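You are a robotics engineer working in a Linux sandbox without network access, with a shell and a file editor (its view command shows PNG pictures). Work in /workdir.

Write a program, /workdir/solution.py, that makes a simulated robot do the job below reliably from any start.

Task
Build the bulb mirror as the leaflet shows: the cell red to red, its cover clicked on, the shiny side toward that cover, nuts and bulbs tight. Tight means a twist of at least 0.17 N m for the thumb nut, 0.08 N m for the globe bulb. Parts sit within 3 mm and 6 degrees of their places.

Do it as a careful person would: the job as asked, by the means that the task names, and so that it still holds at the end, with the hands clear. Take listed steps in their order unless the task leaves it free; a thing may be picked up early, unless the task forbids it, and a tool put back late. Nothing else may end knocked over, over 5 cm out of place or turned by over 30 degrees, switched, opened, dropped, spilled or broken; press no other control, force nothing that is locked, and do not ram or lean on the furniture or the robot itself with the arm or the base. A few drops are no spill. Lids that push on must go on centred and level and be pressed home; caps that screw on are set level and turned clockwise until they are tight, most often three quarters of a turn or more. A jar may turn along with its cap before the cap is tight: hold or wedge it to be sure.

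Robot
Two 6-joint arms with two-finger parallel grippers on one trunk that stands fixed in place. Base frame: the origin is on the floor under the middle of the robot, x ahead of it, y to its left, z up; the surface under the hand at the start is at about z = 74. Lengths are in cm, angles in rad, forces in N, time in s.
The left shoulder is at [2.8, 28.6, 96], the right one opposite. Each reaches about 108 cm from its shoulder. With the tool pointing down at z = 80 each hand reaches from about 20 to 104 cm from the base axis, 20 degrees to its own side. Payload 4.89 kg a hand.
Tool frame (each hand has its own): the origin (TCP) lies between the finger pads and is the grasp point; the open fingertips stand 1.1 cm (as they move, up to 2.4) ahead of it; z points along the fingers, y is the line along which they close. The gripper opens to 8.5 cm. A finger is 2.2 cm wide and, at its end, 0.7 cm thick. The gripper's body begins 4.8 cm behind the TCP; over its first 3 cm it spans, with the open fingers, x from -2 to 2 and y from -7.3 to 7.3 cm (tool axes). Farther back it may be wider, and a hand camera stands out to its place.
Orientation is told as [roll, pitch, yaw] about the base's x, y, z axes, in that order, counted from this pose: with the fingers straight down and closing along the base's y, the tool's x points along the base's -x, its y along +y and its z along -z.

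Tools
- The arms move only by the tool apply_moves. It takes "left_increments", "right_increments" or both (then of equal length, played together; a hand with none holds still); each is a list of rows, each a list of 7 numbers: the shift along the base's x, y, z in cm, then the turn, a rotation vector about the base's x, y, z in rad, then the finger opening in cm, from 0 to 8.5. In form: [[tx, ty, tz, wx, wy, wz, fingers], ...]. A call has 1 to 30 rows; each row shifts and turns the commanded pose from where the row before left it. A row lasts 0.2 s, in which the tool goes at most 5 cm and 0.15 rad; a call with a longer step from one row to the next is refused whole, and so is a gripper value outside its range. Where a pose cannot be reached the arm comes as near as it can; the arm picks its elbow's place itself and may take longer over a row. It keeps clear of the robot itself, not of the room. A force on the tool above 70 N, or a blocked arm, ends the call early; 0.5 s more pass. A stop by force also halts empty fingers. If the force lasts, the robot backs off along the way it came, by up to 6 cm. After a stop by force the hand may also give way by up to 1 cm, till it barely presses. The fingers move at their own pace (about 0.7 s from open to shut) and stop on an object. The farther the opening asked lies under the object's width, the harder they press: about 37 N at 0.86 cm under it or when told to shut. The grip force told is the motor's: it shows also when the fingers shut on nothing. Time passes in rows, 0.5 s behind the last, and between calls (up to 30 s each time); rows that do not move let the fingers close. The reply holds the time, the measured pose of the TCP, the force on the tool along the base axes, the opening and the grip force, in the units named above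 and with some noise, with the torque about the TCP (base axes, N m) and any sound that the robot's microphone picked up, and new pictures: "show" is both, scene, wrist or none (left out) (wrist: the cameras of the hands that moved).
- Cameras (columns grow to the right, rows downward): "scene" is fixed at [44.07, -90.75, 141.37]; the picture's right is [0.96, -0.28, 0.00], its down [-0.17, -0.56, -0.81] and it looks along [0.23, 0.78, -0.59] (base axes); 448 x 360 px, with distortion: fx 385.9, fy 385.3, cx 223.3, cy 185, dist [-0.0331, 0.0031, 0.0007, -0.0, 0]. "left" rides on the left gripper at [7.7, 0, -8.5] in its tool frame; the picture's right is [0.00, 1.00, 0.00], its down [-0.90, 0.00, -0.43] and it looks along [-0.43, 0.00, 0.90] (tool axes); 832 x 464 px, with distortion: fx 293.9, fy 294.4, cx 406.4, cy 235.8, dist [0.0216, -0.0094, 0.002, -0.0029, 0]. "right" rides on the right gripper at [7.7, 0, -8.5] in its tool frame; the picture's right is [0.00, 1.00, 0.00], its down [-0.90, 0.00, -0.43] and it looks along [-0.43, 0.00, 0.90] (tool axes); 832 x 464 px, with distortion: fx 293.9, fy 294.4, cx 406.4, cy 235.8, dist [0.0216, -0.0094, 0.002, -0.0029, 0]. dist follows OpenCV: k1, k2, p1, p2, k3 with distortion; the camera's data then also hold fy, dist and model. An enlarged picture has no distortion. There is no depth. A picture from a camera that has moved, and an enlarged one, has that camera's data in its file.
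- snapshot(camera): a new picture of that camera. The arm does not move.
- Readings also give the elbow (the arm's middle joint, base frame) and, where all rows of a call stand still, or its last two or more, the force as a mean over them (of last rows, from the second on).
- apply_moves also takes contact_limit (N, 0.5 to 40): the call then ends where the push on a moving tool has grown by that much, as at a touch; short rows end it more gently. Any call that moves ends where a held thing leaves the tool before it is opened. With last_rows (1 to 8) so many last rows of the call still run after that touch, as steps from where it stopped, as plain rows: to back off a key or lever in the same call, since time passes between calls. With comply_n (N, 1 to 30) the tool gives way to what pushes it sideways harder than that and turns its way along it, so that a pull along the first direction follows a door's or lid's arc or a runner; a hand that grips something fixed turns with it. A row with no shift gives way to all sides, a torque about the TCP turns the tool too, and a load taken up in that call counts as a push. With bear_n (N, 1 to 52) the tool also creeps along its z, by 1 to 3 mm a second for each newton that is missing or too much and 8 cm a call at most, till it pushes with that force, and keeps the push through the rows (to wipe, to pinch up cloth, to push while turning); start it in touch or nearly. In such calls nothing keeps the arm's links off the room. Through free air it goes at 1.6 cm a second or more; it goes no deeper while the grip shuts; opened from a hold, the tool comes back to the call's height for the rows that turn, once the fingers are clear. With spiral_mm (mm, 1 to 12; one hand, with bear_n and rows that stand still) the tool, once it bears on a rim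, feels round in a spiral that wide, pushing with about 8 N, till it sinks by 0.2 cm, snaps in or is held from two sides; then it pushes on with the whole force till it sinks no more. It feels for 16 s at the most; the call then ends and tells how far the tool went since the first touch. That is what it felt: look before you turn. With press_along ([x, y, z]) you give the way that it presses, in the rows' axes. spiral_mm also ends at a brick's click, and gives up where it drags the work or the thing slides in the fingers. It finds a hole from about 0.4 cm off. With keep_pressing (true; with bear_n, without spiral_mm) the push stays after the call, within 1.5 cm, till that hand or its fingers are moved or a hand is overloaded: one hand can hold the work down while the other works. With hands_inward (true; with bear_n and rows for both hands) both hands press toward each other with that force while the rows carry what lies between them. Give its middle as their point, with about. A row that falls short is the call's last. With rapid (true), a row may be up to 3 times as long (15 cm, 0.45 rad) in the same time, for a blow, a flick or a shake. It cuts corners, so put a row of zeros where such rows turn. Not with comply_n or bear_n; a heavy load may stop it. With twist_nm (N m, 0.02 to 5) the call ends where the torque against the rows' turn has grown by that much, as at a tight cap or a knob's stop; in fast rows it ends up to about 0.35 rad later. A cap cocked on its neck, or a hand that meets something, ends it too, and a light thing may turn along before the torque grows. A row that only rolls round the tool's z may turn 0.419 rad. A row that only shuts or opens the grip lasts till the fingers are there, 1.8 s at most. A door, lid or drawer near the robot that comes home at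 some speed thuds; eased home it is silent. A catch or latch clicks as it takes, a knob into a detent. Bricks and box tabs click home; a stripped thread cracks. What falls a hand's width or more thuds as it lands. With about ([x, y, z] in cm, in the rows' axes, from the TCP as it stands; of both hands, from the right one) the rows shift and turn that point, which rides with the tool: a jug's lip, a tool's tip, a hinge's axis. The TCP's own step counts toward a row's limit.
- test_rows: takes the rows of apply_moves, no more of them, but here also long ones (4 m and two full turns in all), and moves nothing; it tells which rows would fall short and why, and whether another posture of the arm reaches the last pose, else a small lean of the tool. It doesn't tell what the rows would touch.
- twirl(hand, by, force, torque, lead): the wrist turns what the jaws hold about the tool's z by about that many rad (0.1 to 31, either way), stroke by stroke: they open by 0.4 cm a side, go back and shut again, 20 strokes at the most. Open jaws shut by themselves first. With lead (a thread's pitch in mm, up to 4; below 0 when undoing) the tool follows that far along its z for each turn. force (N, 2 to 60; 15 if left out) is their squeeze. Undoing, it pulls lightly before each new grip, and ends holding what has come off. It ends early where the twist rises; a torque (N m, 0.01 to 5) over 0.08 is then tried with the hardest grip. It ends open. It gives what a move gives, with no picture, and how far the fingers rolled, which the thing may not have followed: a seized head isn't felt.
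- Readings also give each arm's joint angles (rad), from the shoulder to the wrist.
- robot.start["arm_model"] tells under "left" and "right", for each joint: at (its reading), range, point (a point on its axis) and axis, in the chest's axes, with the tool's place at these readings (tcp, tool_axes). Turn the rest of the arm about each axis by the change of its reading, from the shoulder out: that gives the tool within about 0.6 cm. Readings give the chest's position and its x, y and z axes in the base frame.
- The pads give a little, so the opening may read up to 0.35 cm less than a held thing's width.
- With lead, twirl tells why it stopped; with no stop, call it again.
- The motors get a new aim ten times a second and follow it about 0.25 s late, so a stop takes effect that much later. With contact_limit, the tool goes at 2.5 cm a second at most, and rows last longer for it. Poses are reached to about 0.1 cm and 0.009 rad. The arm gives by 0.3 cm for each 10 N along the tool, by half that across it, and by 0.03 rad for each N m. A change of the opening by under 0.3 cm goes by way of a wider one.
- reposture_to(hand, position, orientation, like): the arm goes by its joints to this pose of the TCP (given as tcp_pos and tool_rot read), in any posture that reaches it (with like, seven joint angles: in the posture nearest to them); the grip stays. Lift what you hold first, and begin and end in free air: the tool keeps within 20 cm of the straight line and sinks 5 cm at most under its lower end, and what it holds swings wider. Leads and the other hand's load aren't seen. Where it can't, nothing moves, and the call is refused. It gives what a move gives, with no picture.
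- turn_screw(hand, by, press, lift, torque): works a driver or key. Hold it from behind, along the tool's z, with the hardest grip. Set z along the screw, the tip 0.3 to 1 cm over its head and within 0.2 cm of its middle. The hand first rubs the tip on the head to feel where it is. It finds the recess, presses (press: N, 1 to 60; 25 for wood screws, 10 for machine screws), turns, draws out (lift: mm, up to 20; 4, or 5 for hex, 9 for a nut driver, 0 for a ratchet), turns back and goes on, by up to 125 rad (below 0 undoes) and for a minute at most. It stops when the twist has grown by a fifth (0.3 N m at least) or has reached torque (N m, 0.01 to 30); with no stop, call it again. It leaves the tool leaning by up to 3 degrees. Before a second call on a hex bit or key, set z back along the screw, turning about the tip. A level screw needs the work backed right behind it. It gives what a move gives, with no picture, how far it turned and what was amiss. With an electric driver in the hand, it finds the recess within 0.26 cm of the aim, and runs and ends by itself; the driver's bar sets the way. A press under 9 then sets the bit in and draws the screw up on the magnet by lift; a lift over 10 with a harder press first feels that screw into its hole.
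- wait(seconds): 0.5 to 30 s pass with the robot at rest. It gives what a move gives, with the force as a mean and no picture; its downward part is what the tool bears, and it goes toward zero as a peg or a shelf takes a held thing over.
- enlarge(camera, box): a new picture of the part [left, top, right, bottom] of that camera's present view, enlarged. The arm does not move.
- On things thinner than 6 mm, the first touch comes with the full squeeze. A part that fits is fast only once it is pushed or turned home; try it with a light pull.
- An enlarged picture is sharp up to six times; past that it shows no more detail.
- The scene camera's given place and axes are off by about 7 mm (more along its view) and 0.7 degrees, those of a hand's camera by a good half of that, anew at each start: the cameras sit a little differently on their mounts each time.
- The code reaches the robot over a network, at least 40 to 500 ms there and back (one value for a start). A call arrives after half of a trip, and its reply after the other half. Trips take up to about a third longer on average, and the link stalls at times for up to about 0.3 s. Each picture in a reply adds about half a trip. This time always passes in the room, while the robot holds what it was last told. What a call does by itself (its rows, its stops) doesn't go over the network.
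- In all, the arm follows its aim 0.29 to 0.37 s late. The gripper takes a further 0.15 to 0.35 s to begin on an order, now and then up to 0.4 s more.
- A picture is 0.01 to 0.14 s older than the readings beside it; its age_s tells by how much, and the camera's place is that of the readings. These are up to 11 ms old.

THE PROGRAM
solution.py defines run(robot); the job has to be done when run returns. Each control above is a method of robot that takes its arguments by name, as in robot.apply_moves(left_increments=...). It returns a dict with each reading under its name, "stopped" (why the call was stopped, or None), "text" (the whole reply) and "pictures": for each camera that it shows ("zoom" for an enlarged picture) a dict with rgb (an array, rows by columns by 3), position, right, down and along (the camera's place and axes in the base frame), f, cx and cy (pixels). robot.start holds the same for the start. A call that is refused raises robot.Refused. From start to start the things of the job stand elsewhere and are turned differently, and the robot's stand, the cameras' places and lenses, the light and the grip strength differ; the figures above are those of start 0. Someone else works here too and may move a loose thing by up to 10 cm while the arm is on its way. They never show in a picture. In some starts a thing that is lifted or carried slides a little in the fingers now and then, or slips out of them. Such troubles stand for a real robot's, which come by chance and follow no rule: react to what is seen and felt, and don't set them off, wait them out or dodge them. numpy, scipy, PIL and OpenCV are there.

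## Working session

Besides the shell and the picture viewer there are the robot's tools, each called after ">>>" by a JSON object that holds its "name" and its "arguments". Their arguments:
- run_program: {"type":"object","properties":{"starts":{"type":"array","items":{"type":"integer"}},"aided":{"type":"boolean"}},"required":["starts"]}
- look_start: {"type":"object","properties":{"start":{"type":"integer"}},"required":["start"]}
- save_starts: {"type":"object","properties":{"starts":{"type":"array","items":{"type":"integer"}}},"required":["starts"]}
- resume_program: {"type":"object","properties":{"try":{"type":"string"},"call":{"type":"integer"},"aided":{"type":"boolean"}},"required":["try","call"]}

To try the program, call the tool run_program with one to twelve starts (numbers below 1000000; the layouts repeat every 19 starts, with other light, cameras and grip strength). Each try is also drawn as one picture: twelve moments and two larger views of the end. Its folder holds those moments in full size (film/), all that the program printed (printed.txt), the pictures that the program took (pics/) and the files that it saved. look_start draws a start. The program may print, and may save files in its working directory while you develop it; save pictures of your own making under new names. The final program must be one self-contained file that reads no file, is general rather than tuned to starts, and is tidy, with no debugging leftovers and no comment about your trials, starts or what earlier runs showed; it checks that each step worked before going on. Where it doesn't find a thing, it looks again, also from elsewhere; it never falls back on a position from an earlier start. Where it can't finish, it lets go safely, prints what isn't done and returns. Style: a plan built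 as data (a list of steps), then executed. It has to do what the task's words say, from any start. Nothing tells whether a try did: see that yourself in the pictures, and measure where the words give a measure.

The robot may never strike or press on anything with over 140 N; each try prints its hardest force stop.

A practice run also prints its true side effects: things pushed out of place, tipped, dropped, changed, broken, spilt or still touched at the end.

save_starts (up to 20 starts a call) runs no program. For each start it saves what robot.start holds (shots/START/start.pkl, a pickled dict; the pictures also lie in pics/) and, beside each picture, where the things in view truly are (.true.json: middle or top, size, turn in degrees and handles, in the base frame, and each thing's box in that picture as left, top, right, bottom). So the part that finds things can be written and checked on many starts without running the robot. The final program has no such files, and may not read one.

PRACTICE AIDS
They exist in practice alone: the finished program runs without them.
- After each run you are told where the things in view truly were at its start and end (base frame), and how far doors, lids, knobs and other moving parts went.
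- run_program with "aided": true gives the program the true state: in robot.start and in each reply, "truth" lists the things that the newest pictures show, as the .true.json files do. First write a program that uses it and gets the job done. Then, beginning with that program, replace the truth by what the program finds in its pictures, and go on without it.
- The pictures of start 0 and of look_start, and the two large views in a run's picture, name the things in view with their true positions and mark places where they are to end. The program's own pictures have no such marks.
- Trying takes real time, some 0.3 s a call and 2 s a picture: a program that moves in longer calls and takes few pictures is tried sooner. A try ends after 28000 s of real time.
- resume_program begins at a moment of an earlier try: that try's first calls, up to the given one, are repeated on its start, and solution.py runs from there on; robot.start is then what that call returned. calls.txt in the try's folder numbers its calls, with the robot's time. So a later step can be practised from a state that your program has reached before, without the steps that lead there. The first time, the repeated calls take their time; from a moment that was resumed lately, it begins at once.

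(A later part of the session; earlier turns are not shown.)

```bash
cd /workdir; cat src/h_builder.py
```

```text
# ---------------------------------------------------------------- the work
HOVER = 17.2  # height over the table at which a part's underside clears the rods and sockets
SURVEY_HEIGHT = 112.0
FOOT_SLID = np.array([0.3, 0.3, 0.02, 0.001, 0.001, 0.03])
IN_FINGERS = np.array([0.3, 0.04, 0.3, 0.02, 0.1, 0.02])
GLOBE_IN_FINGERS = np.array([0.3, 0.04, 0.3, 0.1, 0.1, 0.1])
SEATED = np.array([0.15, 0.15, 0.3, 0.04, 0.04, 0.05])


class Builder:
    def __init__(self, robot):
        self.link, self.scene = Link(robot), Scene()
        self.hands = self.link.hands
        self.missing = {}  # how many parts of each kind are still to go in
        self.fallen = set()  # the kinds of which a part has slipped out of the fingers
        self.surveys = 0

    # ------------------------------------------------------------ getting about
    def obstacles(self, hand, with_other=True):
        solids = self.scene.obstacles([hand.load])
        return solids + Solids(hand.other.bulk(), margin=1.5) if with_other else solids

    def way(self, hand, goal):
        """A route that passes over all loose things, since these may have been moved."""
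        points = np.vstack([hand_skin(8.5)[0]] + ([carry(hand.held, hand.load.kind.model.skin(1.0))] if hand.load else []))
        below = max(-(points @ pose[2, :3]).min() for pose in (hand.aim, goal))
        lowest = self.scene.skyline([hand.load]) + below + 2 if self.scene.built else SURVEY_HEIGHT
        return route(hand, goal, self.obstacles(hand), lowest)

    def travel(self, hand, goal, may_ask=True):
        """Takes a hand to a pose through free air. The other hand makes way if it must."""
        poses = self.way(hand, goal)
        if poses is None and may_ask and not hand.other.load:
            self.park(hand.other)
            poses = self.way(hand, goal)
        if poses is None:
            raise Trouble(f"there is no free way for the {hand.side} hand")
        stopped = hand.play(poses)
        self.check_load(hand)
        if stopped:
            raise Trouble(f"the {hand.side} arm was stopped on its way")
        hand.settle(goal)

    def park(self, hand):
        goal = frame((48, np.sign(hand.arm.points[0, 1]) * 42, SURVEY_HEIGHT - 4), DOWN)
        roll = np.clip(hand.arm.roll(hand.aim[None]), -2.5, 2.5)
        self.travel(hand, hand.arm.rolled(goal[None], roll)[0], may_ask=False)

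    def make_way(self, hand, poses):
        """Sends the other hand off if it is near any of these poses of a hand."""
        other = Solids(hand.other.bulk())
        if min(hand_room(other, poses, 8.5).min(), hand.arm_room(other, poses).min()) < 2.4:
            self.park(hand.other)

    def check_load(self, hand):
        if hand.load and not hand.pinches(hand.hold.width):
            part, hand.load = hand.load, None
            self.scene.loose.remove(part)
            self.fallen.add(part.kind)
            raise Trouble(f"the {part.kind.name} is not in the fingers any more")

    @property
    def holder(self):
        return next((hand for hand in self.hands if hand.load), None)

    def nearest_hand(self, thing):
        return min(self.hands, key=lambda hand: abs(thing.pose[1, 3] - hand.arm.points[0, 1]))

    # ------------------------------------------------------------ looking
    def vantage(self, hand, subjects, known=(), elevations=(20, 38, 55), sweep=()):
        """Takes a hand to where its camera adds most to the known views of the subjects: (things, spread) pairs.

        It keeps clear of the other hand at the poses of its sweep; with none, that hand can be sent off."""
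        poses = viewpoints(np.vstack([thing.skin() for things, _ in subjects for thing in things]), elevations)
        poses = np.vstack([poses, hand.aim[None]])
        obstacles = self.scene.obstacles()
        for pose in sweep:
            obstacles += Solids(hand.other.bulk(pose), margin=2.0)
        poses = poses[np.minimum(hand_room(obstacles, poses, 8.5), hand.arm_room(obstacles, poses)) > 2.0]
        if not len(poses):
            raise Trouble(f"the {hand.side} camera has no place to look from")
        if hand.width < 8:
            hand.grip(8.5)
        robot, rolls = hand.other.bulk(), hand.arm.roll(np.vstack([poses, hand.aim[None]]))
        merit = -0.02 * norm(poses[:, :3, 3] - hand.aim[:3, 3]) - 0.3 * np.abs(rolls[:-1] - rolls[-1])
        views = [hand.view_from(pose, robot=robot) for pose in poses]
        for things, spread in subjects:
            others = self.scene.solids(things)
            before = np.eye(6) + sum(knowledge(view, things, others, spread) for view in known)
            merit += [np.linalg.slogdet(before + knowledge(view, things, others, spread))[1] for view in views]
        for pose in poses[np.argsort(-merit)[:6]]:
            if sum(gap(pose, hand.aim)) < 0.01:
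                return
            if not len(sweep) or self.way(hand, pose) is not None:
                return self.travel(hand, pose)
        raise Trouble(f"the {hand.side} camera has no way to a good view")

    def overview(self):
        """Pictures of the whole table from above, from other places each time."""
        left, right = self.hands
        shift, heading = ((0, 0), (5, 35), (-5, -35), (9, 70), (0, -70))[self.surveys % 5]
        self.surveys += 1
        views = []
        for hand, x, y in ((left, 46, 44), (right, 46, -10), (left, 72, 44), (right, 72, -10),
                           (right, 72, -44), (left, 72, 10), (right, 46, -44), (left, 46, 10)):
            if hand.load:
                continue
            if hand.width < 8:
                hand.grip(8.5)
            axes = (turned(EZ, heading * np.sign(y)) @ turned(EY, 5))[:3, :3] @ DOWN
            try:
                self.travel(hand, frame((x + shift, y, SURVEY_HEIGHT), axes))
                views.append(hand.glance())
            except Trouble as trouble:
                print(f"One view is left out: {trouble}.")
        return views

    def first_look(self):
        """Finds the table, the furniture, the foot and the parts, and calibrates both cameras on the foot."""
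        scene = self.scene = Scene()
        views = self.overview()
        for hand in self.hands:
            own = [view for view in views if view.camera is hand.camera]
            if not own:
                raise Trouble(f"there is no picture from the {hand.side} camera")
            hand.camera.correction = np.eye(4)
            hand.camera.balance(own)
        scene.find_table(views)
        atlas = scene.chart(views)
        scene.find_furniture(atlas)
        if not scene.find_foot(atlas):
            raise Trouble("the foot is not to be seen")
        calibrate(scene.foot, views, scene.solids(scene.built), (1, 0.7, 0.5, 0.3, 0.2))
        self.find_parts(scene.chart(views))
        close = [view for hand in self.hands for view in self.views_around_foot(hand)]
        others = scene.solids(scene.built)
        calibrate(scene.foot, close, others, (0.7, 0.5, 0.3, 0.2, 0.12, 0.08, 0.08))
        for view in close:
            matched, shown = edge_tally([scene.foot], [view], others)
            if matched < 0.55 * shown:
                raise Trouble("the pictures of the foot do not agree with each other")
        for thing in scene.furniture + scene.loose:
            self.refine(thing, views, LOOSE * 0.5 if thing.kind.holds else ON_TABLE, 0.5)

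    def views_around_foot(self, hand):
        """Close pictures of the foot, with the wrist rolled and leaning in ways that show how the camera sits."""
        points, views = self.scene.foot.skin(), []
        wanted = [(20, -2.3), (48, -1.0), (20, 0.0), (48, 1.0), (20, 2.3)]
        for elevation, roll in wanted[::1 if hand.arm.roll(hand.aim[None])[0] < 0 else -1]:
            poses, obstacles = viewpoints(points, [elevation, 0.75 * elevation]), self.scene.obstacles()
            free = np.minimum(hand_room(obstacles, poses, 8.5), hand.arm_room(obstacles, poses)) > 2.3
            misfit = np.abs(hand.arm.roll(poses) - roll) + 0.5 * (np.arange(len(poses)) >= len(poses) / 2) + 99 * ~free
            self.travel(hand, poses[misfit.argmin()])
            views.append(hand.look(points))
        return views

    def find_parts(self, atlas):
        """Finds anew all the parts that are neither built in nor in a hand."""
        scene = self.scene
        scene.loose = [hand.load for hand in self.hands if hand.load]
        for anyhow, kind in product((False, True), (COVER, PANEL, POST, BAR, CELL, BULB, NUT)):
            count = self.missing.get(kind, 0) - sum(part.kind is kind for part in scene.loose)
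            if count > 0:
                scene.find_parts(kind, atlas, count, anyhow)
        for view in atlas.views:
            view.forget()

    def survey(self):
        atlas = self.scene.chart(self.overview())
        self.scene.find_furniture(atlas)
        if not self.scene.find_foot(atlas):
            raise Trouble("the foot is not to be seen")
        self.find_parts(atlas)

    def follow_foot(self, views):
        """Measures the foot anew, as it slides easily. Tells whether it is still about where it was."""
        scene = self.scene
        result = fit([scene.foot], views, scene.solids([scene.foot]), scene.foot.pose, FOOT_SLID, 0.3, 4)
        if result.edges < 0.6:
            return False
        level = result.change @ scene.foot.pose
        level = frame((*level[:2, 3], TABLE), rot(np.arctan2(level[1, 0], level[0, 0]) * EZ))
        change = level @ inverse(scene.foot.pose)
        for thing in scene.built:
            thing.pose = change @ thing.pose
        return True

    def check_foot(self, views):
        """Follows the foot; if it has been moved, looks for it again, and gives up the present move."""
        if not self.follow_foot(views):
            for hand in self.hands:
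                self.park(hand)
            self.survey()
            raise Trouble("the foot was not where it had been")

    def refine(self, thing, views, spread=LOOSE * 0.5, reach=0.25):
        result = fit([thing], views, self.scene.solids([thing]), frame(thing.middle), spread, reach, 2)
        if result.good:
            thing.pose = result.change @ thing.pose
        return result.good

    def inspect(self, part):
        """Takes a close look at a loose part, or two if it has fallen over. Tells whether it is still there."""
        hand, kind, others = self.nearest_hand(part), part.kind, self.scene.solids([part])
        fallen = bool(kind.overturned and (kind in self.fallen or part.pose[2, 2] < 0.9))
        views = []
        for _ in range(1 + fallen):
            self.vantage(hand, [([part], LOOSE)], views or part.views[-1:], (38, 55))
            views.append(hand.look(part.skin()))
        result, pose = best_reading(kind, part.pose, views, others, LOOSE * 0.5, 0.4, 4, fallen)
        if not result.good:
            return False
        stayed = norm(Thing(kind, pose).middle - part.middle) < 0.5
        part.pose, part.views = pose, part.views * int(stayed) + views
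        self.refine(part, part.views)
        return True

    def choose_part(self, step):
        """The loose part for a step, closely seen where it lies now."""
        for _ in range(5):
            parts = [part for part in self.scene.loose if part.kind is step.kind]
            if parts:
                part = min(parts, key=lambda part: norm(part.pose[:3, 3] - self.seats(step)[0][:3, 3]))
                if self.inspect(part):
                    return part
                print(f"The {step.kind.name} is not where it was.")
            self.survey()
        raise Trouble(f"no loose {step.kind.name} is to be seen")

    # ------------------------------------------------------------ picking
    def take_hold(self, part, grasp):
        """Closes a hand on a part, after a last look at it from just above."""
        hand, above = grasp.hand, backed_off(grasp.tool, [6.0])[0]
        self.make_way(hand, part.pose @ np.stack([above, grasp.tool]))
        hand.opening = grasp.opening
        self.travel(hand, part.pose @ above)
        view, before, earlier, part.views = hand.look(part.skin()), part.pose, part.views[-1:], []
        seen = self.refine(part, earlier + [view])
        matched, shown = edge_tally([part], [view], self.scene.solids([part]))
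        if not seen or offset(part.kind, part.pose, before)[0] > 0.5 or matched < 0.4 * shown:
            raise Trouble(f"the {part.kind.name} is not where it was")
        tool = part.pose @ grasp.tool
        hand.slide(backed_off(tool, [4.5])[0])
        if hand.slide(tool, 0.5, contact_limit=6) and gap(hand.pose, tool)[0] > 0.25:
            hand.slide(backed_off(hand.aim, [5.0])[0])
            raise Trouble(f"the fingers met something on the way to the {part.kind.name}")
        hand.grip(max(0, grasp.hold.width - part.kind.squeeze))
        if not hand.pinches(grasp.hold.width):
            hand.grip(grasp.opening)
            hand.slide(backed_off(hand.aim, [6.0])[0])
            raise Trouble(f"the fingers did not close on the {part.kind.name} as they should")
        hand.load, hand.hold, hand.held = part, grasp.hold, inverse(grasp.tool)

    def lift(self, hand):
        """Lifts a part straight up, out of what it lies in or sits on."""
        part = hand.load
        others, skin = self.scene.solids([part]), part.skin()
        rise = next((rise for rise in np.arange(3, 18, 1.5) if others.distance(skin + rise * EZ).min() > 1.0), 18)
        stuck = hand.slide(shifted(hand.aim, 1.5 * EZ), 0.4, contact_limit=15)
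        self.check_load(hand)
        if stuck:
            self.release(hand)
            raise Trouble(f"the {part.kind.name} is stuck")
        hand.slide(shifted(hand.aim, (rise - 1.5) * EZ), 1.5)
        self.check_load(hand)

    def release(self, hand):
        hand.let_go(hand.hold.width + 0.8)
        hand.slide(backed_off(hand.aim, [1.5])[0], 0.5)
        hand.slide(backed_off(hand.aim, [4.5])[0])

    def seats(self, step):
        """Where a part may be let go: in its seat, or at the start of its thread."""
        pose = shifted(self.scene.foot.pose @ step.seat, step.kind.thread.start * EZ if step.kind.thread else 0)
        return [pose @ turn for turn in step.kind.alike]

    def rise_over(self, step):
        return TABLE + HOVER - Thing(step.kind, self.seats(step)[0]).skin()[:, 2].min()

    def fetch(self, step, part):
        """Picks a part up in a way that suits its seat. Tells whether it could; if not, it moves it to a better place."""
        grasp = plan_grasp(self.scene, self.hands, part, self.seats(step), self.rise_over(step))
        if grasp:
            self.take_hold(part, grasp)
            self.lift(grasp.hand)
            return True
        print(f"The {step.kind.name} cannot go in as it lies; it is set down elsewhere first.")
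        for rest in part.kind.rests:
            targets = self.table_poses(part, rest)
            grasp = plan_grasp(self.scene, self.hands, part, targets, 3.0)
            if grasp:
                self.take_hold(part, grasp)
< truncated lines 293-301 >
...Y_SPIN else [UPRIGHT]
        return [frame(spot) @ turn @ lying(part.kind, rest, TABLE) @ spin for turn in ANY_SPIN for spin in spins]

    def best_target(self, hand, targets, rise):
        """Which of the targets suits the way in which the hand holds its part."""
        tools = np.array(targets) @ inverse(hand.held)
        room = placing_room(hand, self.obstacles(hand, False), tools, hand.hold.width, rise)
        turn = np.abs(hand.arm.roll(tools) - hand.arm.roll(hand.aim[None]))
        cost = np.where((room > -0.1) & (lean(tools) < 1.05), lean(tools) + 0.1 * turn + np.maximum(0, 1.5 - room), np.inf)
        return int(cost.argmin()) if np.isfinite(cost).any() else None

    def measure_load(self, hand, with_foot):
        """Measures with both cameras how a part sits in the fingers, and where the foot stands."""
        part, watcher, scene = hand.load, hand.other, self.scene
        spread = GLOBE_IN_FINGERS if part.kind is BULB else IN_FINGERS
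        views = [hand.look(part.skin())]
        for attempt in range(3):
            subjects = [([part], LOOSE)] + [([scene.foot], FOOT_SLID)] * with_foot
            self.vantage(watcher, subjects, views, sweep=[hand.aim, shifted(hand.aim, -8 * EZ)])
            views.append(watcher.look(np.vstack([things[0].skin() for things, _ in subjects])))
            self.check_load(hand)
            pivot = frame(carry(part.pose, hand.hold.point), hand.pose[:3, :3])
            result = fit([part], views, scene.solids([part]), pivot, spread * (1 + attempt), 0.4, 6)
            if result.good:
                part.pose = result.change @ part.pose
                hand.held = inverse(hand.pose) @ part.pose
                if with_foot:
                    self.check_foot(views[1:])
                return
        raise Trouble(f"it is not clear how the {part.kind.name} sits in the fingers")

    def align(self, hand, target):
        """Brings a held part as exactly to a pose as the arm allows."""
        for _ in range(4):
            distance, angle = gap(hand.load.pose, target)
            if distance < 0.055 and angle < 0.007:
                return
            hand.slide(target @ inverse(hand.load.pose) @ hand.aim, 1.0)
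            self.check_load(hand)

    def lower(self, hand, depth, force, step=0.2):
        """Lowers a hand till it is stopped, by depth cm at most. Tells how far the part went."""
        before = hand.pose[2, 3]
        hand.slide(shifted(hand.aim, -depth * EZ), step, contact_limit=force)
        self.check_load(hand)
        return before - hand.pose[2, 3]

    def set_down(self, hand, targets=None):
        """Stands a held part on the table: at one of the targets, or else on any free spot."""
        part = hand.load
        for targets in [targets] if targets else [self.table_poses(part, rest) for rest in part.kind.rests]:
            choice = self.best_target(hand, targets, 3.0)
            if choice is not None:
                hover = shifted(targets[choice], 3.0 * EZ)
                self.travel(hand, hover @ inverse(hand.held))
                try:
                    self.measure_load(hand, False)
                    self.align(hand, hover)
                except Trouble:
                    if not hand.load:
                        raise
                self.lower(hand, 1.8, 4, 0.5)
                self.lower(hand, 2.5, 2.5, 0.12)
                return self.release(hand)
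        raise Trouble(f"the {part.kind.name} cannot be set down as it is held")

    def insert(self, hand, step):
        """Carries a part over its seat, measures it there, and lowers it in by feel."""
        part, kind, rise = hand.load, step.kind, self.rise_over(step)
        choice = self.best_target(hand, self.seats(step), rise)
        if choice is None:
            self.set_down(hand)
            raise Trouble(f"the {kind.name} could not go in as it was held")

        def above(height):
            return shifted(self.seats(step)[choice], height * EZ)

        def left():
            return part.pose[2, 3] - above(0)[2, 3]

        self.make_way(hand, np.stack([above(0), above(rise)]) @ inverse(hand.held))
        self.travel(hand, above(rise + 0.8) @ inverse(hand.held))
        for nudge in [NONE, NONE, *(0.1 * circle(4)), *(0.2 * circle(6))]:
            for _ in range(3):
                self.measure_load(hand, True)
                distance, angle = gap(part.pose, above(rise + 0.8))
                if distance < 1.5 and angle < 0.1:
                    break
                self.travel(hand, above(rise + 0.8) @ inverse(hand.held))
            self.align(hand, shifted(above(rise - 0.3), nudge))
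            if self.slide_in(hand, kind, left):
                return self.release(hand)
            print(f"The {kind.name} stopped {left():.1f} cm short of its seat.")
            hand.slide(shifted(hand.aim, (rise + 0.8 - left()) * EZ), 1.0)
        self.set_down(hand)
        raise Trouble(f"the {kind.name} does not go in")

    def slide_in(self, hand, kind, left):
        """Lowers a part along its way, slowly where it meets its mate and near its seat. Tells whether it got there."""
        for force in (3, 5, 8):
            while left() > 0.12 + kind.click:
                entry = min((left() - level for level in kind.entries if left() > level - 0.5), default=np.inf)
                depth, step = (entry + 0.6, 0.15) if entry < 0.9 else (min(entry - 0.6, left() - 0.7), 0.5)
                if depth < 0.3 or left() - depth < 0.5:
                    depth, step = left() + 0.3, 0.15
                if self.lower(hand, depth, force, step) < depth - 0.15:
                    break
            if left() < 0.25 + kind.click:
                return self.press_home(hand, left) if kind.click else True
            if any(abs(left() - level) < 0.3 for level in kind.entries):
                return False
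            sideways = hand.read("force") * [1, 1, 0]
            hand.slide(shifted(hand.aim, 0.2 * EZ + 0.1 * unit(sideways) * (norm(sideways) > 1.5)), 0.2)
        return False

    def press_home(self, hand, left):
        """Presses a part past its catch. Tells whether it clicked or is all the way down."""
        self.link.sounds = ""
        for force in (12, 10):
            self.lower(hand, left() + 0.6, force, 0.1)
            if self.link.sounds or left() < 0.1:
                return True
        return False

    def push_down(self, step, part):
        """Takes hold of a part that is nearly in its seat, straightens it and presses it down."""
        seat = min(self.seats(step), key=lambda seat: gap(part.pose, seat)[1])
        grasp = plan_grasp(self.scene, self.hands, part, [seat], 0.5)
        if not grasp:
            raise Trouble(f"the fingers cannot get at the {part.kind.name}")
        self.take_hold(part, grasp)
        hand, height = grasp.hand, max(0, part.pose[2, 3] - seat[2, 3])
        hand.slide(shifted(seat, height * EZ) @ grasp.tool, 0.2)
        self.lower(hand, height + 0.6, 6 if step.kind.thread else 14, 0.1)
        self.release(hand)
        return hand

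    def measure_seated(self, hand, part):
        """Measures a part on the foot with both cameras. Tells whether it is to be seen there."""
        scene, views = self.scene, []
        for watcher in (hand.other, hand, hand.other):
            if views:
                self.vantage(watcher, [([part], SEATED), ([scene.foot], FOOT_SLID)], views, sweep=[watcher.other.aim])
            views.append(watcher.look(np.vstack([part.skin(), scene.foot.skin()])))
            on_foot = inverse(scene.foot.pose) @ part.pose
            if len(views) > 1 and self.follow_foot(views):
                part.pose = scene.foot.pose @ on_foot
                result = fit([part], views, scene.solids([part]), frame(part.middle), SEATED, 0.3, 5)
                if result.good:
                    part.pose, part.views = result.change @ part.pose, views
                    return True
        return False

    def put_in(self, step):
        """Brings a part to its seat, or to the start of its thread, and sees that it is there."""
        kind = step.kind
        for _ in range(5):
            hand = self.holder
            part = hand.load if hand else self.choose_part(step)
            distance, angle = offset(kind, part.pose, self.seats(step)[0])
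            if not hand and distance < 1.0 and angle < 0.35:
                hand = self.push_down(step, part)
            elif hand or self.fetch(step, part):
                hand = self.holder
                self.insert(hand, step)
            else:
                continue
            if self.measure_seated(hand, part):
                distance, angle = offset(kind, part.pose, self.seats(step)[0])
                if distance < 0.2 + 0.15 * bool(kind.thread) and angle < 0.07 + 0.1 * bool(kind.thread):
                    self.scene.loose.remove(part)
                    self.scene.built.append(part)
                    self.missing[kind] -= 1
                    return hand, part
                print(f"The {kind.name} is {distance:.2f} cm and {np.degrees(angle):.0f} degrees off its seat.")
        raise Trouble(f"the {kind.name} does not stay in its seat")

    # ------------------------------------------------------------ screwing
    def screw_poses(self, hand, step, height, rolls):
        """The tool's poses on a threaded part that stands at a height over its seat."""
        hold = step.kind.holds[0]
        point = carry(self.scene.foot.pose @ step.seat, hold.point) + (height + tip_reach(hold.width) - hold.depths[0]) * EZ
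        return hand.arm.rolled(np.stack([frame(point, DOWN)] * len(rolls)), np.array(rolls))

    def roll(self, hand, angle, rate, pitch=0.0, **options):
        """Rolls the wrist clockwise, following a thread. Tells how far it got and whether it was stopped."""
        before, count = hand.arm.roll(hand.pose[None])[0], int(abs(angle) / rate) + 1
        angles = np.r_[np.arange(1, count + 1) / count, 1][:, None] * angle * EZ
        stopped = hand.play(hand.aim @ frame(angles * pitch / (2 * np.pi), rot(angles)), **options)
        return hand.arm.roll(hand.pose[None])[0] - before, stopped

    def regrip(self, hand, step, height, squeeze, roll=-ROLL_LIMIT):
        """Opens the fingers, rolls back, and closes them on the part again, where the other hand's camera sees it now."""
        width = step.kind.holds[0].width
        hand.grip(width + 0.8)
        self.roll(hand, roll - hand.arm.roll(hand.aim[None])[0], 0.41)
        self.follow_foot([hand.other.look(self.scene.foot.skin())])
        goal = self.screw_poses(hand, step, height, [roll])[0]
        hand.slide(goal, 0.5)
        if gap(hand.pose, goal)[0] > 0.1:
            hand.slide(goal @ inverse(hand.pose) @ hand.aim, 0.5)
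        hand.grip(max(0, width - squeeze))
        if abs(hand.width - width) > 0.6:
            raise Trouble(f"the fingers did not close on the {step.kind.name} as they should")

    def screw(self, hand, step, part):
        """Turns a part down its thread, stroke by stroke with a light grip, then tightens it and looks at it."""
        thread, width = step.kind.thread, step.kind.holds[0].width
        height = np.clip(part.pose[2, 3] - TABLE - step.seat[2, 3], 0, thread.start)
        rolls, obstacles = np.linspace(-ROLL_LIMIT, ROLL_LIMIT, 12), self.scene.obstacles()
        hand = max((hand, hand.other), key=lambda hand: min(1, hand.arm_room(obstacles, self.screw_poses(hand, step, 0, rolls)).min()))
        spin = self.screw_poses(hand, step, height, rolls)
        self.make_way(hand, np.vstack([spin, shifted(spin, 5 * EZ)]))
        hand.opening = width + 0.8
        self.travel(hand, shifted(spin[0], 5 * EZ))
        self.vantage(hand.other, [([self.scene.foot], FOOT_SLID)], sweep=[hand.aim, *spin])
        self.check_foot([hand.other.look(self.scene.foot.skin())])
        start = self.screw_poses(hand, step, height, rolls[:1])[0]
        try:
            hand.slide(shifted(start, 4 * EZ))
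            if hand.slide(start, 0.5, contact_limit=5) and gap(hand.pose, start)[0] > 0.25:
                raise Trouble(f"the fingers met something beside the {step.kind.name}")
            for _ in range(int(thread.start / thread.pitch) + 5):
                self.regrip(hand, step, height, 0.27)
                angle, stopped = self.roll(hand, 2 * ROLL_LIMIT, 0.41 if height > 1.5 * thread.pitch else 0.2, thread.pitch, twist_nm=0.055)
                height = max(0, height - angle * thread.pitch / (2 * np.pi))
                if stopped and (height < 2 * thread.pitch or angle < 1):
                    break
            self.tighten(hand, step, height)
        finally:
            hand.grip(width + 0.8)
            hand.slide(backed_off(hand.aim, [5.0])[0], 1.0)
        part.pose = self.scene.foot.pose @ step.seat
        if not self.measure_seated(hand, part):
            raise Trouble(f"the {step.kind.name} is not to be seen in its seat")
        distance, angle = offset(step.kind, part.pose, self.scene.foot.pose @ step.seat)
        if distance > 0.2:
            raise Trouble(f"the {step.kind.name} is {distance:.2f} cm off its seat")

    def tighten(self, hand, step, height):
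        self.regrip(hand, step, height, step.kind.squeeze, -1.5)
        self.roll(hand, 3.0, 0.05, twist_nm=step.kind.thread.torque)

    # ------------------------------------------------------------ the whole job
    def persist(self, name, action, tries=6):
        for _ in range(tries):
            try:
                return action()
            except Trouble as trouble:
                print(f"At {name}: {trouble}.")
        raise Trouble(f"{name} did not succeed")

    def prepare(self, plan):
        for step in plan:
            self.missing[step.kind] = self.missing.get(step.kind, 0) + 1
        self.persist("the first look", self.first_look)

    def perform(self, step):
        hand, part = self.persist(step.name, lambda: self.put_in(step))
        if step.kind.thread:
            self.persist(step.name, lambda: self.screw(hand, step, part), 3)

    def withdraw(self):
        """Sets down what is still held, and takes both hands clear of the work."""
        for hand in sorted(self.hands, key=lambda hand: not hand.load):
            try:
                if hand.load:
                    self.persist("setting a part down", lambda: hand.load and self.set_down(hand), 2)
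                self.persist("clearing a hand", lambda: self.park(hand), 2)
            except Trouble as trouble:
                print(f"The {hand.side} hand stays where it is: {trouble}.")


def run(robot):
    builder, pending = Builder(robot), list(PLAN)
    try:
        builder.prepare(PLAN)
        for step in PLAN:
            builder.perform(step)
            pending.remove(step)
            print(f"Done: {step.name}.")
    except Trouble as trouble:
        print(f"Stopped: {trouble}. Not done: {'; '.join(step.name for step in pending)}.")
    builder.withdraw()
```

```bash
cd /workdir; sed -n 288,304p src/h_builder.py; cat src/f_arms.py src/g_planning.py
```

```text
        for rest in part.kind.rests:
            targets = self.table_poses(part, rest)
            grasp = plan_grasp(self.scene, self.hands, part, targets, 3.0)
            if grasp:
                self.take_hold(part, grasp)
                self.lift(grasp.hand)
                self.set_down(grasp.hand, [grasp.target])
                return False
        raise Trouble(f"the fingers cannot get at the {part.kind.name}")

    # ------------------------------------------------------------ putting
    def table_poses(self, part, rest):
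        spot = self.scene.free_spot(part)
        spins = part.kind.alike if abs(rest[2, 2]) < 0.99 or part.kind.alike is not ANY_SPIN else [UPRIGHT]
        return [frame(spot) @ turn @ lying(part.kind, rest, TABLE) @ spin for turn in ANY_SPIN for spin in spins]

    def best_target(self, hand, targets, rise):
# ---------------------------------------------------------------- the arms
ROLL_LIMIT = 2.88
LINK_RADII = np.array([9.0] * 4 + [6.0] * 9 + [6.3] * 4 + [4.5] * 2)
CAMERA = camera_model()


class Arm:
    """An arm's kinematics, for many poses at once. The last joint rolls the tool about its own axis."""

    def __init__(self, model, chest):
        self.moving = np.flatnonzero(np.any(model["axis"], 1))
        self.home, self.limits = (np.array(model[key])[self.moving] for key in ("at", "range"))
        self.points = carry(chest, np.array(model["point"])[self.moving])
        self.axes = unit(np.array(model["axis"])[self.moving]) @ chest[:3, :3].T
        self.tool = chest @ frame(model["tcp"], rot(rotvec(np.array(model["tool_axes"]).T)))
        self.clockwise = np.sign(self.axes[5] @ self.tool[:3, 2])

    def chain(self, joints):
        """The joints' points and axes, and the tool's pose."""
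        link, points, axes = frame(np.zeros((len(joints), 3))), [], []
        for point, axis, angle in zip(self.points, self.axes, (joints - self.home).T):
            points.append(carry(link, point))
            axes.append(link[:, :3, :3] @ axis)
            turn = rot(angle[:, None] * axis)
            link = link @ frame(point - turn @ point, turn)
        return np.stack(points, 1), np.stack(axes, 1), link @ self.tool

    def solve(self, poses):
        """Joint angles for tool poses, and which poses are comfortably within reach."""
        joints = np.tile(self.home, (len(poses), 1))
        for _ in range(24):
            points, axes, tool = self.chain(joints)
            ahead, axes = tool[:, None, :3, 2], axes[:, :5]
            miss = np.hstack([poses[:, :3, 3] - tool[:, :3, 3], 25 * np.cross(tool[:, :3, 2], poses[:, :3, 2])])
            if norm(miss).max() < 1e-3:
                break
            slopes = np.concatenate([np.cross(axes, tool[:, None, :3, 3] - points[:, :5]),
                                     25 * (axes - ahead * (axes * ahead).sum(2, keepdims=True))], 2)
            step = np.linalg.solve(slopes @ slopes.swapaxes(1, 2) + 2 * np.eye(5), slopes @ miss[..., None])[..., 0]
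            joints[:, :5] += step * np.minimum(1, 0.3 / (np.abs(step).max(1, keepdims=True) + 1e-12))
        roll = np.arctan2((poses[:, :3, 0] * tool[:, :3, 1]).sum(1), (poses[:, :3, 0] * tool[:, :3, 0]).sum(1))
        joints[:, 5] = wrap(joints[:, 5] + self.clockwise * roll)
        within = ((joints > self.limits[:, 0] + 0.05) & (joints < self.limits[:, 1] - 0.05)).all(1)
        easy = (joints[:, 2] > 0.3) & (np.abs(np.sin(joints[:, 4])) > 0.35)
        return joints, (norm(miss) < 0.05) & within & easy

    def roll(self, poses):
        """How far the wrist is rolled clockwise at these poses."""
        return self.clockwise * self.solve(poses)[0][:, 5]

    def rolled(self, poses, rolls):
        """The same poses with the wrist rolled to given angles."""
        return poses @ frame(axes=rot((rolls - self.roll(poses))[:, None] * EZ))

    def links(self, joints):
        """Middles of the balls (LINK_RADII) that enclose the arm."""
        points, _, tool = self.chain(joints)
        top, flange = carry(tool, [0, 0, -24]), carry(tool, [0, 0, -15])
        limbs = ((points[:, 1], points[:, 2], 4), (points[:, 2], points[:, 3], 9), (points[:, 3], points[:, 4], 2),
                 (points[:, 4], top, 2), (top, flange, 2))
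        return np.stack([start + (end - start) * (k + 1) / count for start, end, count in limbs for k in range(count)], 1)


@lru_cache(maxsize=None)
def hand_skin(opening):
    """Points all over a hand, and the margin that each needs: the fingers may come closer to things than the rest."""
    model = Model()
    model.solids = gripper_model(opening).solids[[0, 1, 3, 4]]
    fingers, body = model.skin(0.6), np.vstack([gripper_model(opening).skin(1.3), CAMERA.skin(1.3)])
    points = np.vstack([fingers, body[body[:, 2] < tip_reach(opening) - 4.2]])
    return points, np.where(np.arange(len(points)) < len(fingers), 0, 0.45)


def hand_room(obstacles, poses, opening):
    """How much room a hand has at each pose, up to 2.5 cm."""
    points, margins = hand_skin(round(opening, 1))
    chunks = np.array_split(poses.reshape(-1, 4, 4), poses.size // 1600 + 1)
    room = np.concatenate([(obstacles.distance(carry(chunk, points)) - margins).min(1) for chunk in chunks])
    return room.reshape(poses.shape[:-2])


def backed_off(poses, distances):
    """Each pose drawn back along its tool's axis by each distance."""
    return poses[..., None, :, :] @ frame(-np.array(distances, float)[:, None] * EZ)


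class Hand:
    """One arm with its gripper and camera: its readings, its plain moves and its pictures."""

    def __init__(self, link, side):
        self.link, self.side, self.camera = link, side, Camera()
        start = link.reading
        self.arm = Arm(start["arm_model"][side], frame(start["chest position"], np.array(start["chest axes"]).T))
        self.aim, self.opening = self.pose, min(8.5, self.width)
        self.lens = start["pictures"][side]
        self.mount = inverse(self.pose) @ View(self.lens, self.camera, None).told
        self.load, self.hold, self.held = None, None, None  # the part in the fingers, its Hold, its pose in the tool's frame

    def read(self, name):
        return np.array(self.link.reading[f"{self.side}_{name}"], float)

    @property
    def pose(self):
        return frame(self.read("tcp_pos"), Rotation.from_euler("xyz", self.read("tool_rot")).as_matrix() @ DOWN)

    @property
    def width(self):
        return float(self.read("grip_width"))

    @property
    def other(self):
        return next(hand for hand in self.link.hands if hand is not self)

    def pinches(self, width):
        return self.read("finger_force") > 2 and max(0.3 * width, width - 0.55) < self.width < width + 0.45

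    def bulk(self, pose=None, camera=True):
        """The arm and hand as placed models, now or at another pose."""
        pose, links = self.pose if pose is None else pose, Model()
        for middle, radius in zip(self.arm.links(self.arm.solve(pose[None])[0])[0], LINK_RADII):
            links.solid(middle - radius, middle + radius, BALL)
        return [(gripper_model(round(self.width, 1)), pose)] + [(CAMERA, pose), (links, UPRIGHT)] * camera

    def arm_room(self, obstacles, poses):
        """How much room the arm has at each pose; less than none where it is out of reach."""
        joints, reached = self.arm.solve(poses)
        room = (obstacles.distance(self.arm.links(joints), 12) - LINK_RADII)[:, 4:].min(1)
        return np.where(reached & (np.abs(joints[:, 5]) < ROLL_LIMIT + 0.1), room, -9)

    def play(self, poses, **options):
        """Runs through the poses, one to a row. Tells whether the move was stopped."""
        for first in range(0, len(poses), 30):
            rows = []
            for pose in poses[first:first + 30]:
                rows.append([*map(float, pose[:3, 3] - self.aim[:3, 3]), *map(float, rotvec(pose @ inverse(self.aim))), self.opening])
                self.aim = pose
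            stopped = self.link.call("apply_moves", **{f"{self.side}_increments": rows}, **options)["stopped"]
            if stopped:
                self.aim = self.pose
            if self.load:
                self.load.pose = self.pose @ self.held
            if stopped:
                return True
        return False

    def way_to(self, goal, step):
        distance, angle = gap(self.aim, goal)
        return between(self.aim, goal, int(max(distance / step, angle / 0.14)) + 1)

    def slide(self, goal, step=2.0, **options):
        """Goes straight to a pose. Tells whether the move was stopped."""
        return self.play([*self.way_to(goal, step), goal], **options)

    def rest(self, rows=2):
        self.play([self.aim] * rows)

    def settle(self, goal):
        """Makes sure that the hand has come to the goal."""
        for _ in range(3):
            distance, angle = gap(self.pose, goal)
            if distance < 0.25 and angle < 0.02:
                return
            self.rest(3)
            if gap(self.pose, goal)[0] > 5:
                break
            self.aim = self.pose
            self.slide(goal, 1.0)
        self.aim = self.pose
        raise Trouble(f"the {self.side} arm did not reach its goal")

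    def grip(self, opening):
        """Moves the fingers and waits till they are there, or press on something."""
        closing, self.opening = opening < self.width, float(np.clip(opening, 0, 8.5))
        for _ in range(4):
            self.rest(3)
            if abs(self.width - self.opening) < 0.12 or (closing and self.read("finger_force") > 2):
                return

    def let_go(self, opening):
        self.load = None
        self.grip(opening)

    def view_from(self, pose, picture=None, robot=None):
        """A picture as a view; without one, the view that the camera would have from a pose."""
        view = View(picture or self.lens, self.camera, Solids(self.bulk(pose, False) + (robot or self.other.bulk())))
        if picture is None:
            view.told = pose @ self.mount
        return view

    def glance(self):
        return self.view_from(self.pose, self.link.call("snapshot", camera=self.side)["pictures"][self.side])

    def look(self, points):
        """An enlarged picture of the region around some points."""
        whole = self.view_from(self.pose)
        pixels = np.clip(whole.project(points), 0, whole.size)
        half = np.minimum(np.maximum(np.ptp(pixels, axis=0) / 2 + 18, whole.size / 12), whole.size / 2 - 1)
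        middle = np.clip((pixels.min(0) + pixels.max(0)) / 2, half, whole.size - 1 - half)
        box = [int(edge) for edge in (*(middle - half), *(middle + half))]
        return self.view_from(self.pose, self.link.call("enlarge", camera=self.side, box=box)["pictures"]["zoom"])


class Link:
    """The line to the robot, and its latest readings."""

    def __init__(self, robot):
        self.robot, self.reading, self.sounds = robot, dict(robot.start), ""
        self.hands = [Hand(self, side) for side in ("left", "right")]

    def call(self, control, **arguments):
        try:
            reply = getattr(self.robot, control)(**arguments)
        except self.robot.Refused as refusal:
            for hand in self.hands:
                hand.aim = hand.pose
            raise Trouble(f"the robot refused a call: {refusal}") from refusal
        self.reading.update(reply)
        self.sounds += str(reply.get("heard") or "")
        return reply


# ---------------------------------------------------------------- planning
def route(hand, goal, obstacles, lowest=0.0):
    """Poses, one to a row, that take a hand and its load to a goal clear of the obstacles; None if there are none.

    It tries the straight way and ways up, over and down: first with ample room and not under the lowest height, then
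    slower ones with less. The wrist rolls within its range."""
    start, arm = hand.aim, hand.arm
    load = carry(hand.held, hand.load.kind.model.skin(1.0)) if hand.load else None

    def room(poses):
        least = np.minimum(hand_room(obstacles, poses, hand.width), hand.arm_room(obstacles, poses))
        return least if load is None else np.minimum(least, obstacles.distance(carry(poses, load)).min(1))

    def leg(a, b, step):
        rolls = arm.roll(np.stack([a, b]))
        swing = np.cross(a[:3, 2], b[:3, 2])
        end = frame(b[:3, 3], rot(unit(swing) * angle_between(a[:3, 2], b[:3, 2])) @ a[:3, :3])
        distance, angle = gap(a, end)
        count = int(max(distance / step, (angle + abs(rolls[1] - rolls[0])) / 0.13)) + 1
        while True:
            poses = arm.rolled(between(a, end, count), np.linspace(*rolls, count + 1)[1:])
            if norm(rotvec(poses @ inverse(np.vstack([a[None], poses[:-1]])))).max() < 0.145 or count > 120:
                return poses
            count += 1 + count // 8

    ends = room(np.stack([start, goal]))
    if ends[1] < 0:
        return None
    top = max(start[2, 3], goal[2, 3])
    direct = [None] * bool(min(start[2, 3], goal[2, 3]) >= lowest or norm(goal[:2, 3] - start[:2, 3]) < 6)
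    heights = [*direct, *(max(top, lowest) + np.array([0, 1.5, 3, 6, 10, 15, 20]))]
    for clearance, height in [*product([2.2], heights), *product([1.0], [*heights[:4], None, *(top + np.arange(0, 9, 2))])]:
        corners = [start, goal] if height is None else [
            start, shifted(start, (height - start[2, 3]) * EZ), shifted(goal, (height - goal[2, 3]) * EZ), goal]
        legs = [(a, b) for a, b in zip(corners, corners[1:]) if sum(gap(a, b)) > 0.01]
        poses = np.vstack([leg(a, b, 1.5) for a, b in legs] + [goal[None]])
        needed = np.minimum.reduce([np.full(len(poses), clearance)] + [
            least - 0.15 * (2.2 / clearance) + 0.14 * clearance * norm(poses[:, :2, 3] - end[:2, 3])
            for least, end in zip(ends, (start, goal))])
        if (room(poses) > needed).all():
            pace = clearance * (1.4 if hand.load else 2.0)
            return np.vstack([np.vstack([leg(a, b, pace), b[None]]) for a, b in legs] + [goal[None]])
    return None


def viewpoints(points, elevations):
    """Tool poses from which a hand's camera has the points in the upper middle of its picture."""
    middle = (points.min(0) + points.max(0)) / 2
    distance, poses = np.clip(2.2 * norm(points - middle).max(), 24, 42), []
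    for elevation, heading in product(elevations, range(0, 360, 20)):
        sight = (turned(EZ, heading) @ turned(EY, -elevation))[:3, :3] @ -EZ
        axes = (turned(EZ, heading) @ turned(EY, 19 - elevation))[:3, :3] @ DOWN
        poses.append(frame(middle - distance * sight - axes @ (7.7, 0, -8.5), axes))
    return np.array(poses)


def knowledge(view, things, others, spread):
    """How much a view would tell about the things' pose, as an information matrix in units of its spread."""
    points, _, out, outer = visible_edges(view, things, others)
    edges = Edges(points, out, outer, np.zeros(len(points)), outer, 0.04)
    slopes = edges.slopes(frame(things[0].middle)) * spread
    return edges.weight * slopes.T @ slopes


@lru_cache(maxsize=None)
def pinches(kind, hold):
    """The tool's poses on a part, in the part's frame, that keep the open hand clear of it; and what each costs."""
    poses, costs = [], []
    for (rank, depth), flip, angle in product(enumerate(hold.depths), (1,) if kind.alike is ANY_SPIN else (1, -1), range(0, 360, 10)):
        across = flip * np.eye(3)[hold.across]
        ahead = turned(across, angle)[:3, :3] @ -EZ
        poses.append(frame(hold.point + (depth - tip_reach(hold.width)) * ahead, np.c_[np.cross(across, ahead), across, ahead]))
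        costs.append(hold.cost + 0.25 * rank)
    poses = np.array(poses)
    clear = hand_room(Solids([(kind.model, UPRIGHT)]), backed_off(poses, (0, 2, 4)), min(8.5, hold.width + 0.7)).min(1) > 0.1
    return poses[clear], np.array(costs)[clear]


def placing_room(hand, obstacles, tools, width, rise):
    """How much room a hand has to come down from rise cm above each pose, to open there, and to draw back."""
    descent = shifted(tools[:, None], np.linspace(0, rise, 6)[:, None] ** 2 / rise * EZ)
    return np.minimum.reduce([hand_room(obstacles, descent, width).min(1),
                              hand_room(obstacles, backed_off(tools, (0, 1.5, 3.5, 6)), min(8.5, width + 0.8)).min(1),
                              hand.arm_room(obstacles, tools), hand.arm_room(obstacles, shifted(tools, (rise + 1.5) * EZ))])


@dataclass
class Grasp:
    cost: float
    hand: Hand
    hold: Hold
    opening: float
    tool: np.ndarray  # in the part's frame, as the part lies
    target: np.ndarray  # the part's pose at which it is let go


def plan_grasp(scene, hands, part, targets, rise):
    """The best way to pick a part up so that it can be lowered, from rise cm above, to one of the target poses."""
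    kind, obstacles, plans = part.kind, scene.obstacles([part]), []
    for hold in kind.holds:
        if plans and min(plan.cost for plan in plans) < hold.cost + 0.2:
            break
        tools, costs = pinches(kind, hold)
        tools, costs = (np.array(kind.alike)[:, None] @ tools).reshape(-1, 4, 4), np.tile(costs, len(kind.alike))
        steep = lean(part.pose @ tools) < 1.0
        tools, costs = tools[steep], (costs + lean(part.pose @ tools))[steep]
        if not len(tools):
            continue
        picks = part.pose @ tools
        openings, least = np.zeros(len(tools)), hand_room(obstacles, picks, hold.width)
        for extra, penalty in ((1.5, 0), (0.7, 0.3)):
            untried, opening = np.flatnonzero((openings == 0) & (least > 0.1)), min(8.5, hold.width + extra)
            if len(untried):
                room = hand_room(obstacles, backed_off(picks[untried], (0, 0.9, 2.5, 4.5, 7)), opening)
                openings[untried] = opening * (room.min(1) > 0.12)
                costs[untried] += (penalty + 0.6 * np.maximum(0, 1 - room[:, 1:].min(1))) * (room.min(1) > 0.12)
        tools, costs, openings = tools[openings > 0], costs[openings > 0], openings[openings > 0]
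        for hand in hands if len(tools) else ():
            picks = part.pose @ tools
            reachable = np.minimum(hand.arm_room(obstacles, picks), hand.arm_room(obstacles, shifted(picks, 12 * EZ))) > 0.5
            side = 0.012 * abs(part.pose[1, 3] - hand.arm.points[0, 1])
            places = np.array(targets)[:, None] @ tools
            total = costs + side + 0.03 * np.abs(hand.arm.roll(picks)) + 1.5 * lean(places)
            total[(lean(places) > 0.9) | ~reachable] = np.inf
            order = np.argsort(total, axis=None)[:min(720, np.isfinite(total).sum())]
            for first in range(0, len(order), 60):
                target, tool = np.unravel_index(order[first:first + 60], total.shape)
                ends = places[target, tool]
                room = placing_room(hand, obstacles, ends, hold.width, rise)
                cost = total[target, tool] + 0.5 * np.maximum(0, 1 - room) + 0.03 * np.abs(hand.arm.roll(ends))
                plans += [Grasp(cost[k], hand, hold, openings[tool[k]], tools[tool[k]], targets[target[k]])
                          for k in np.flatnonzero(room > 0.1)]
                if (room > 0.1).any():
                    break
    return min(plans, key=lambda plan: plan.cost, default=None)
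```

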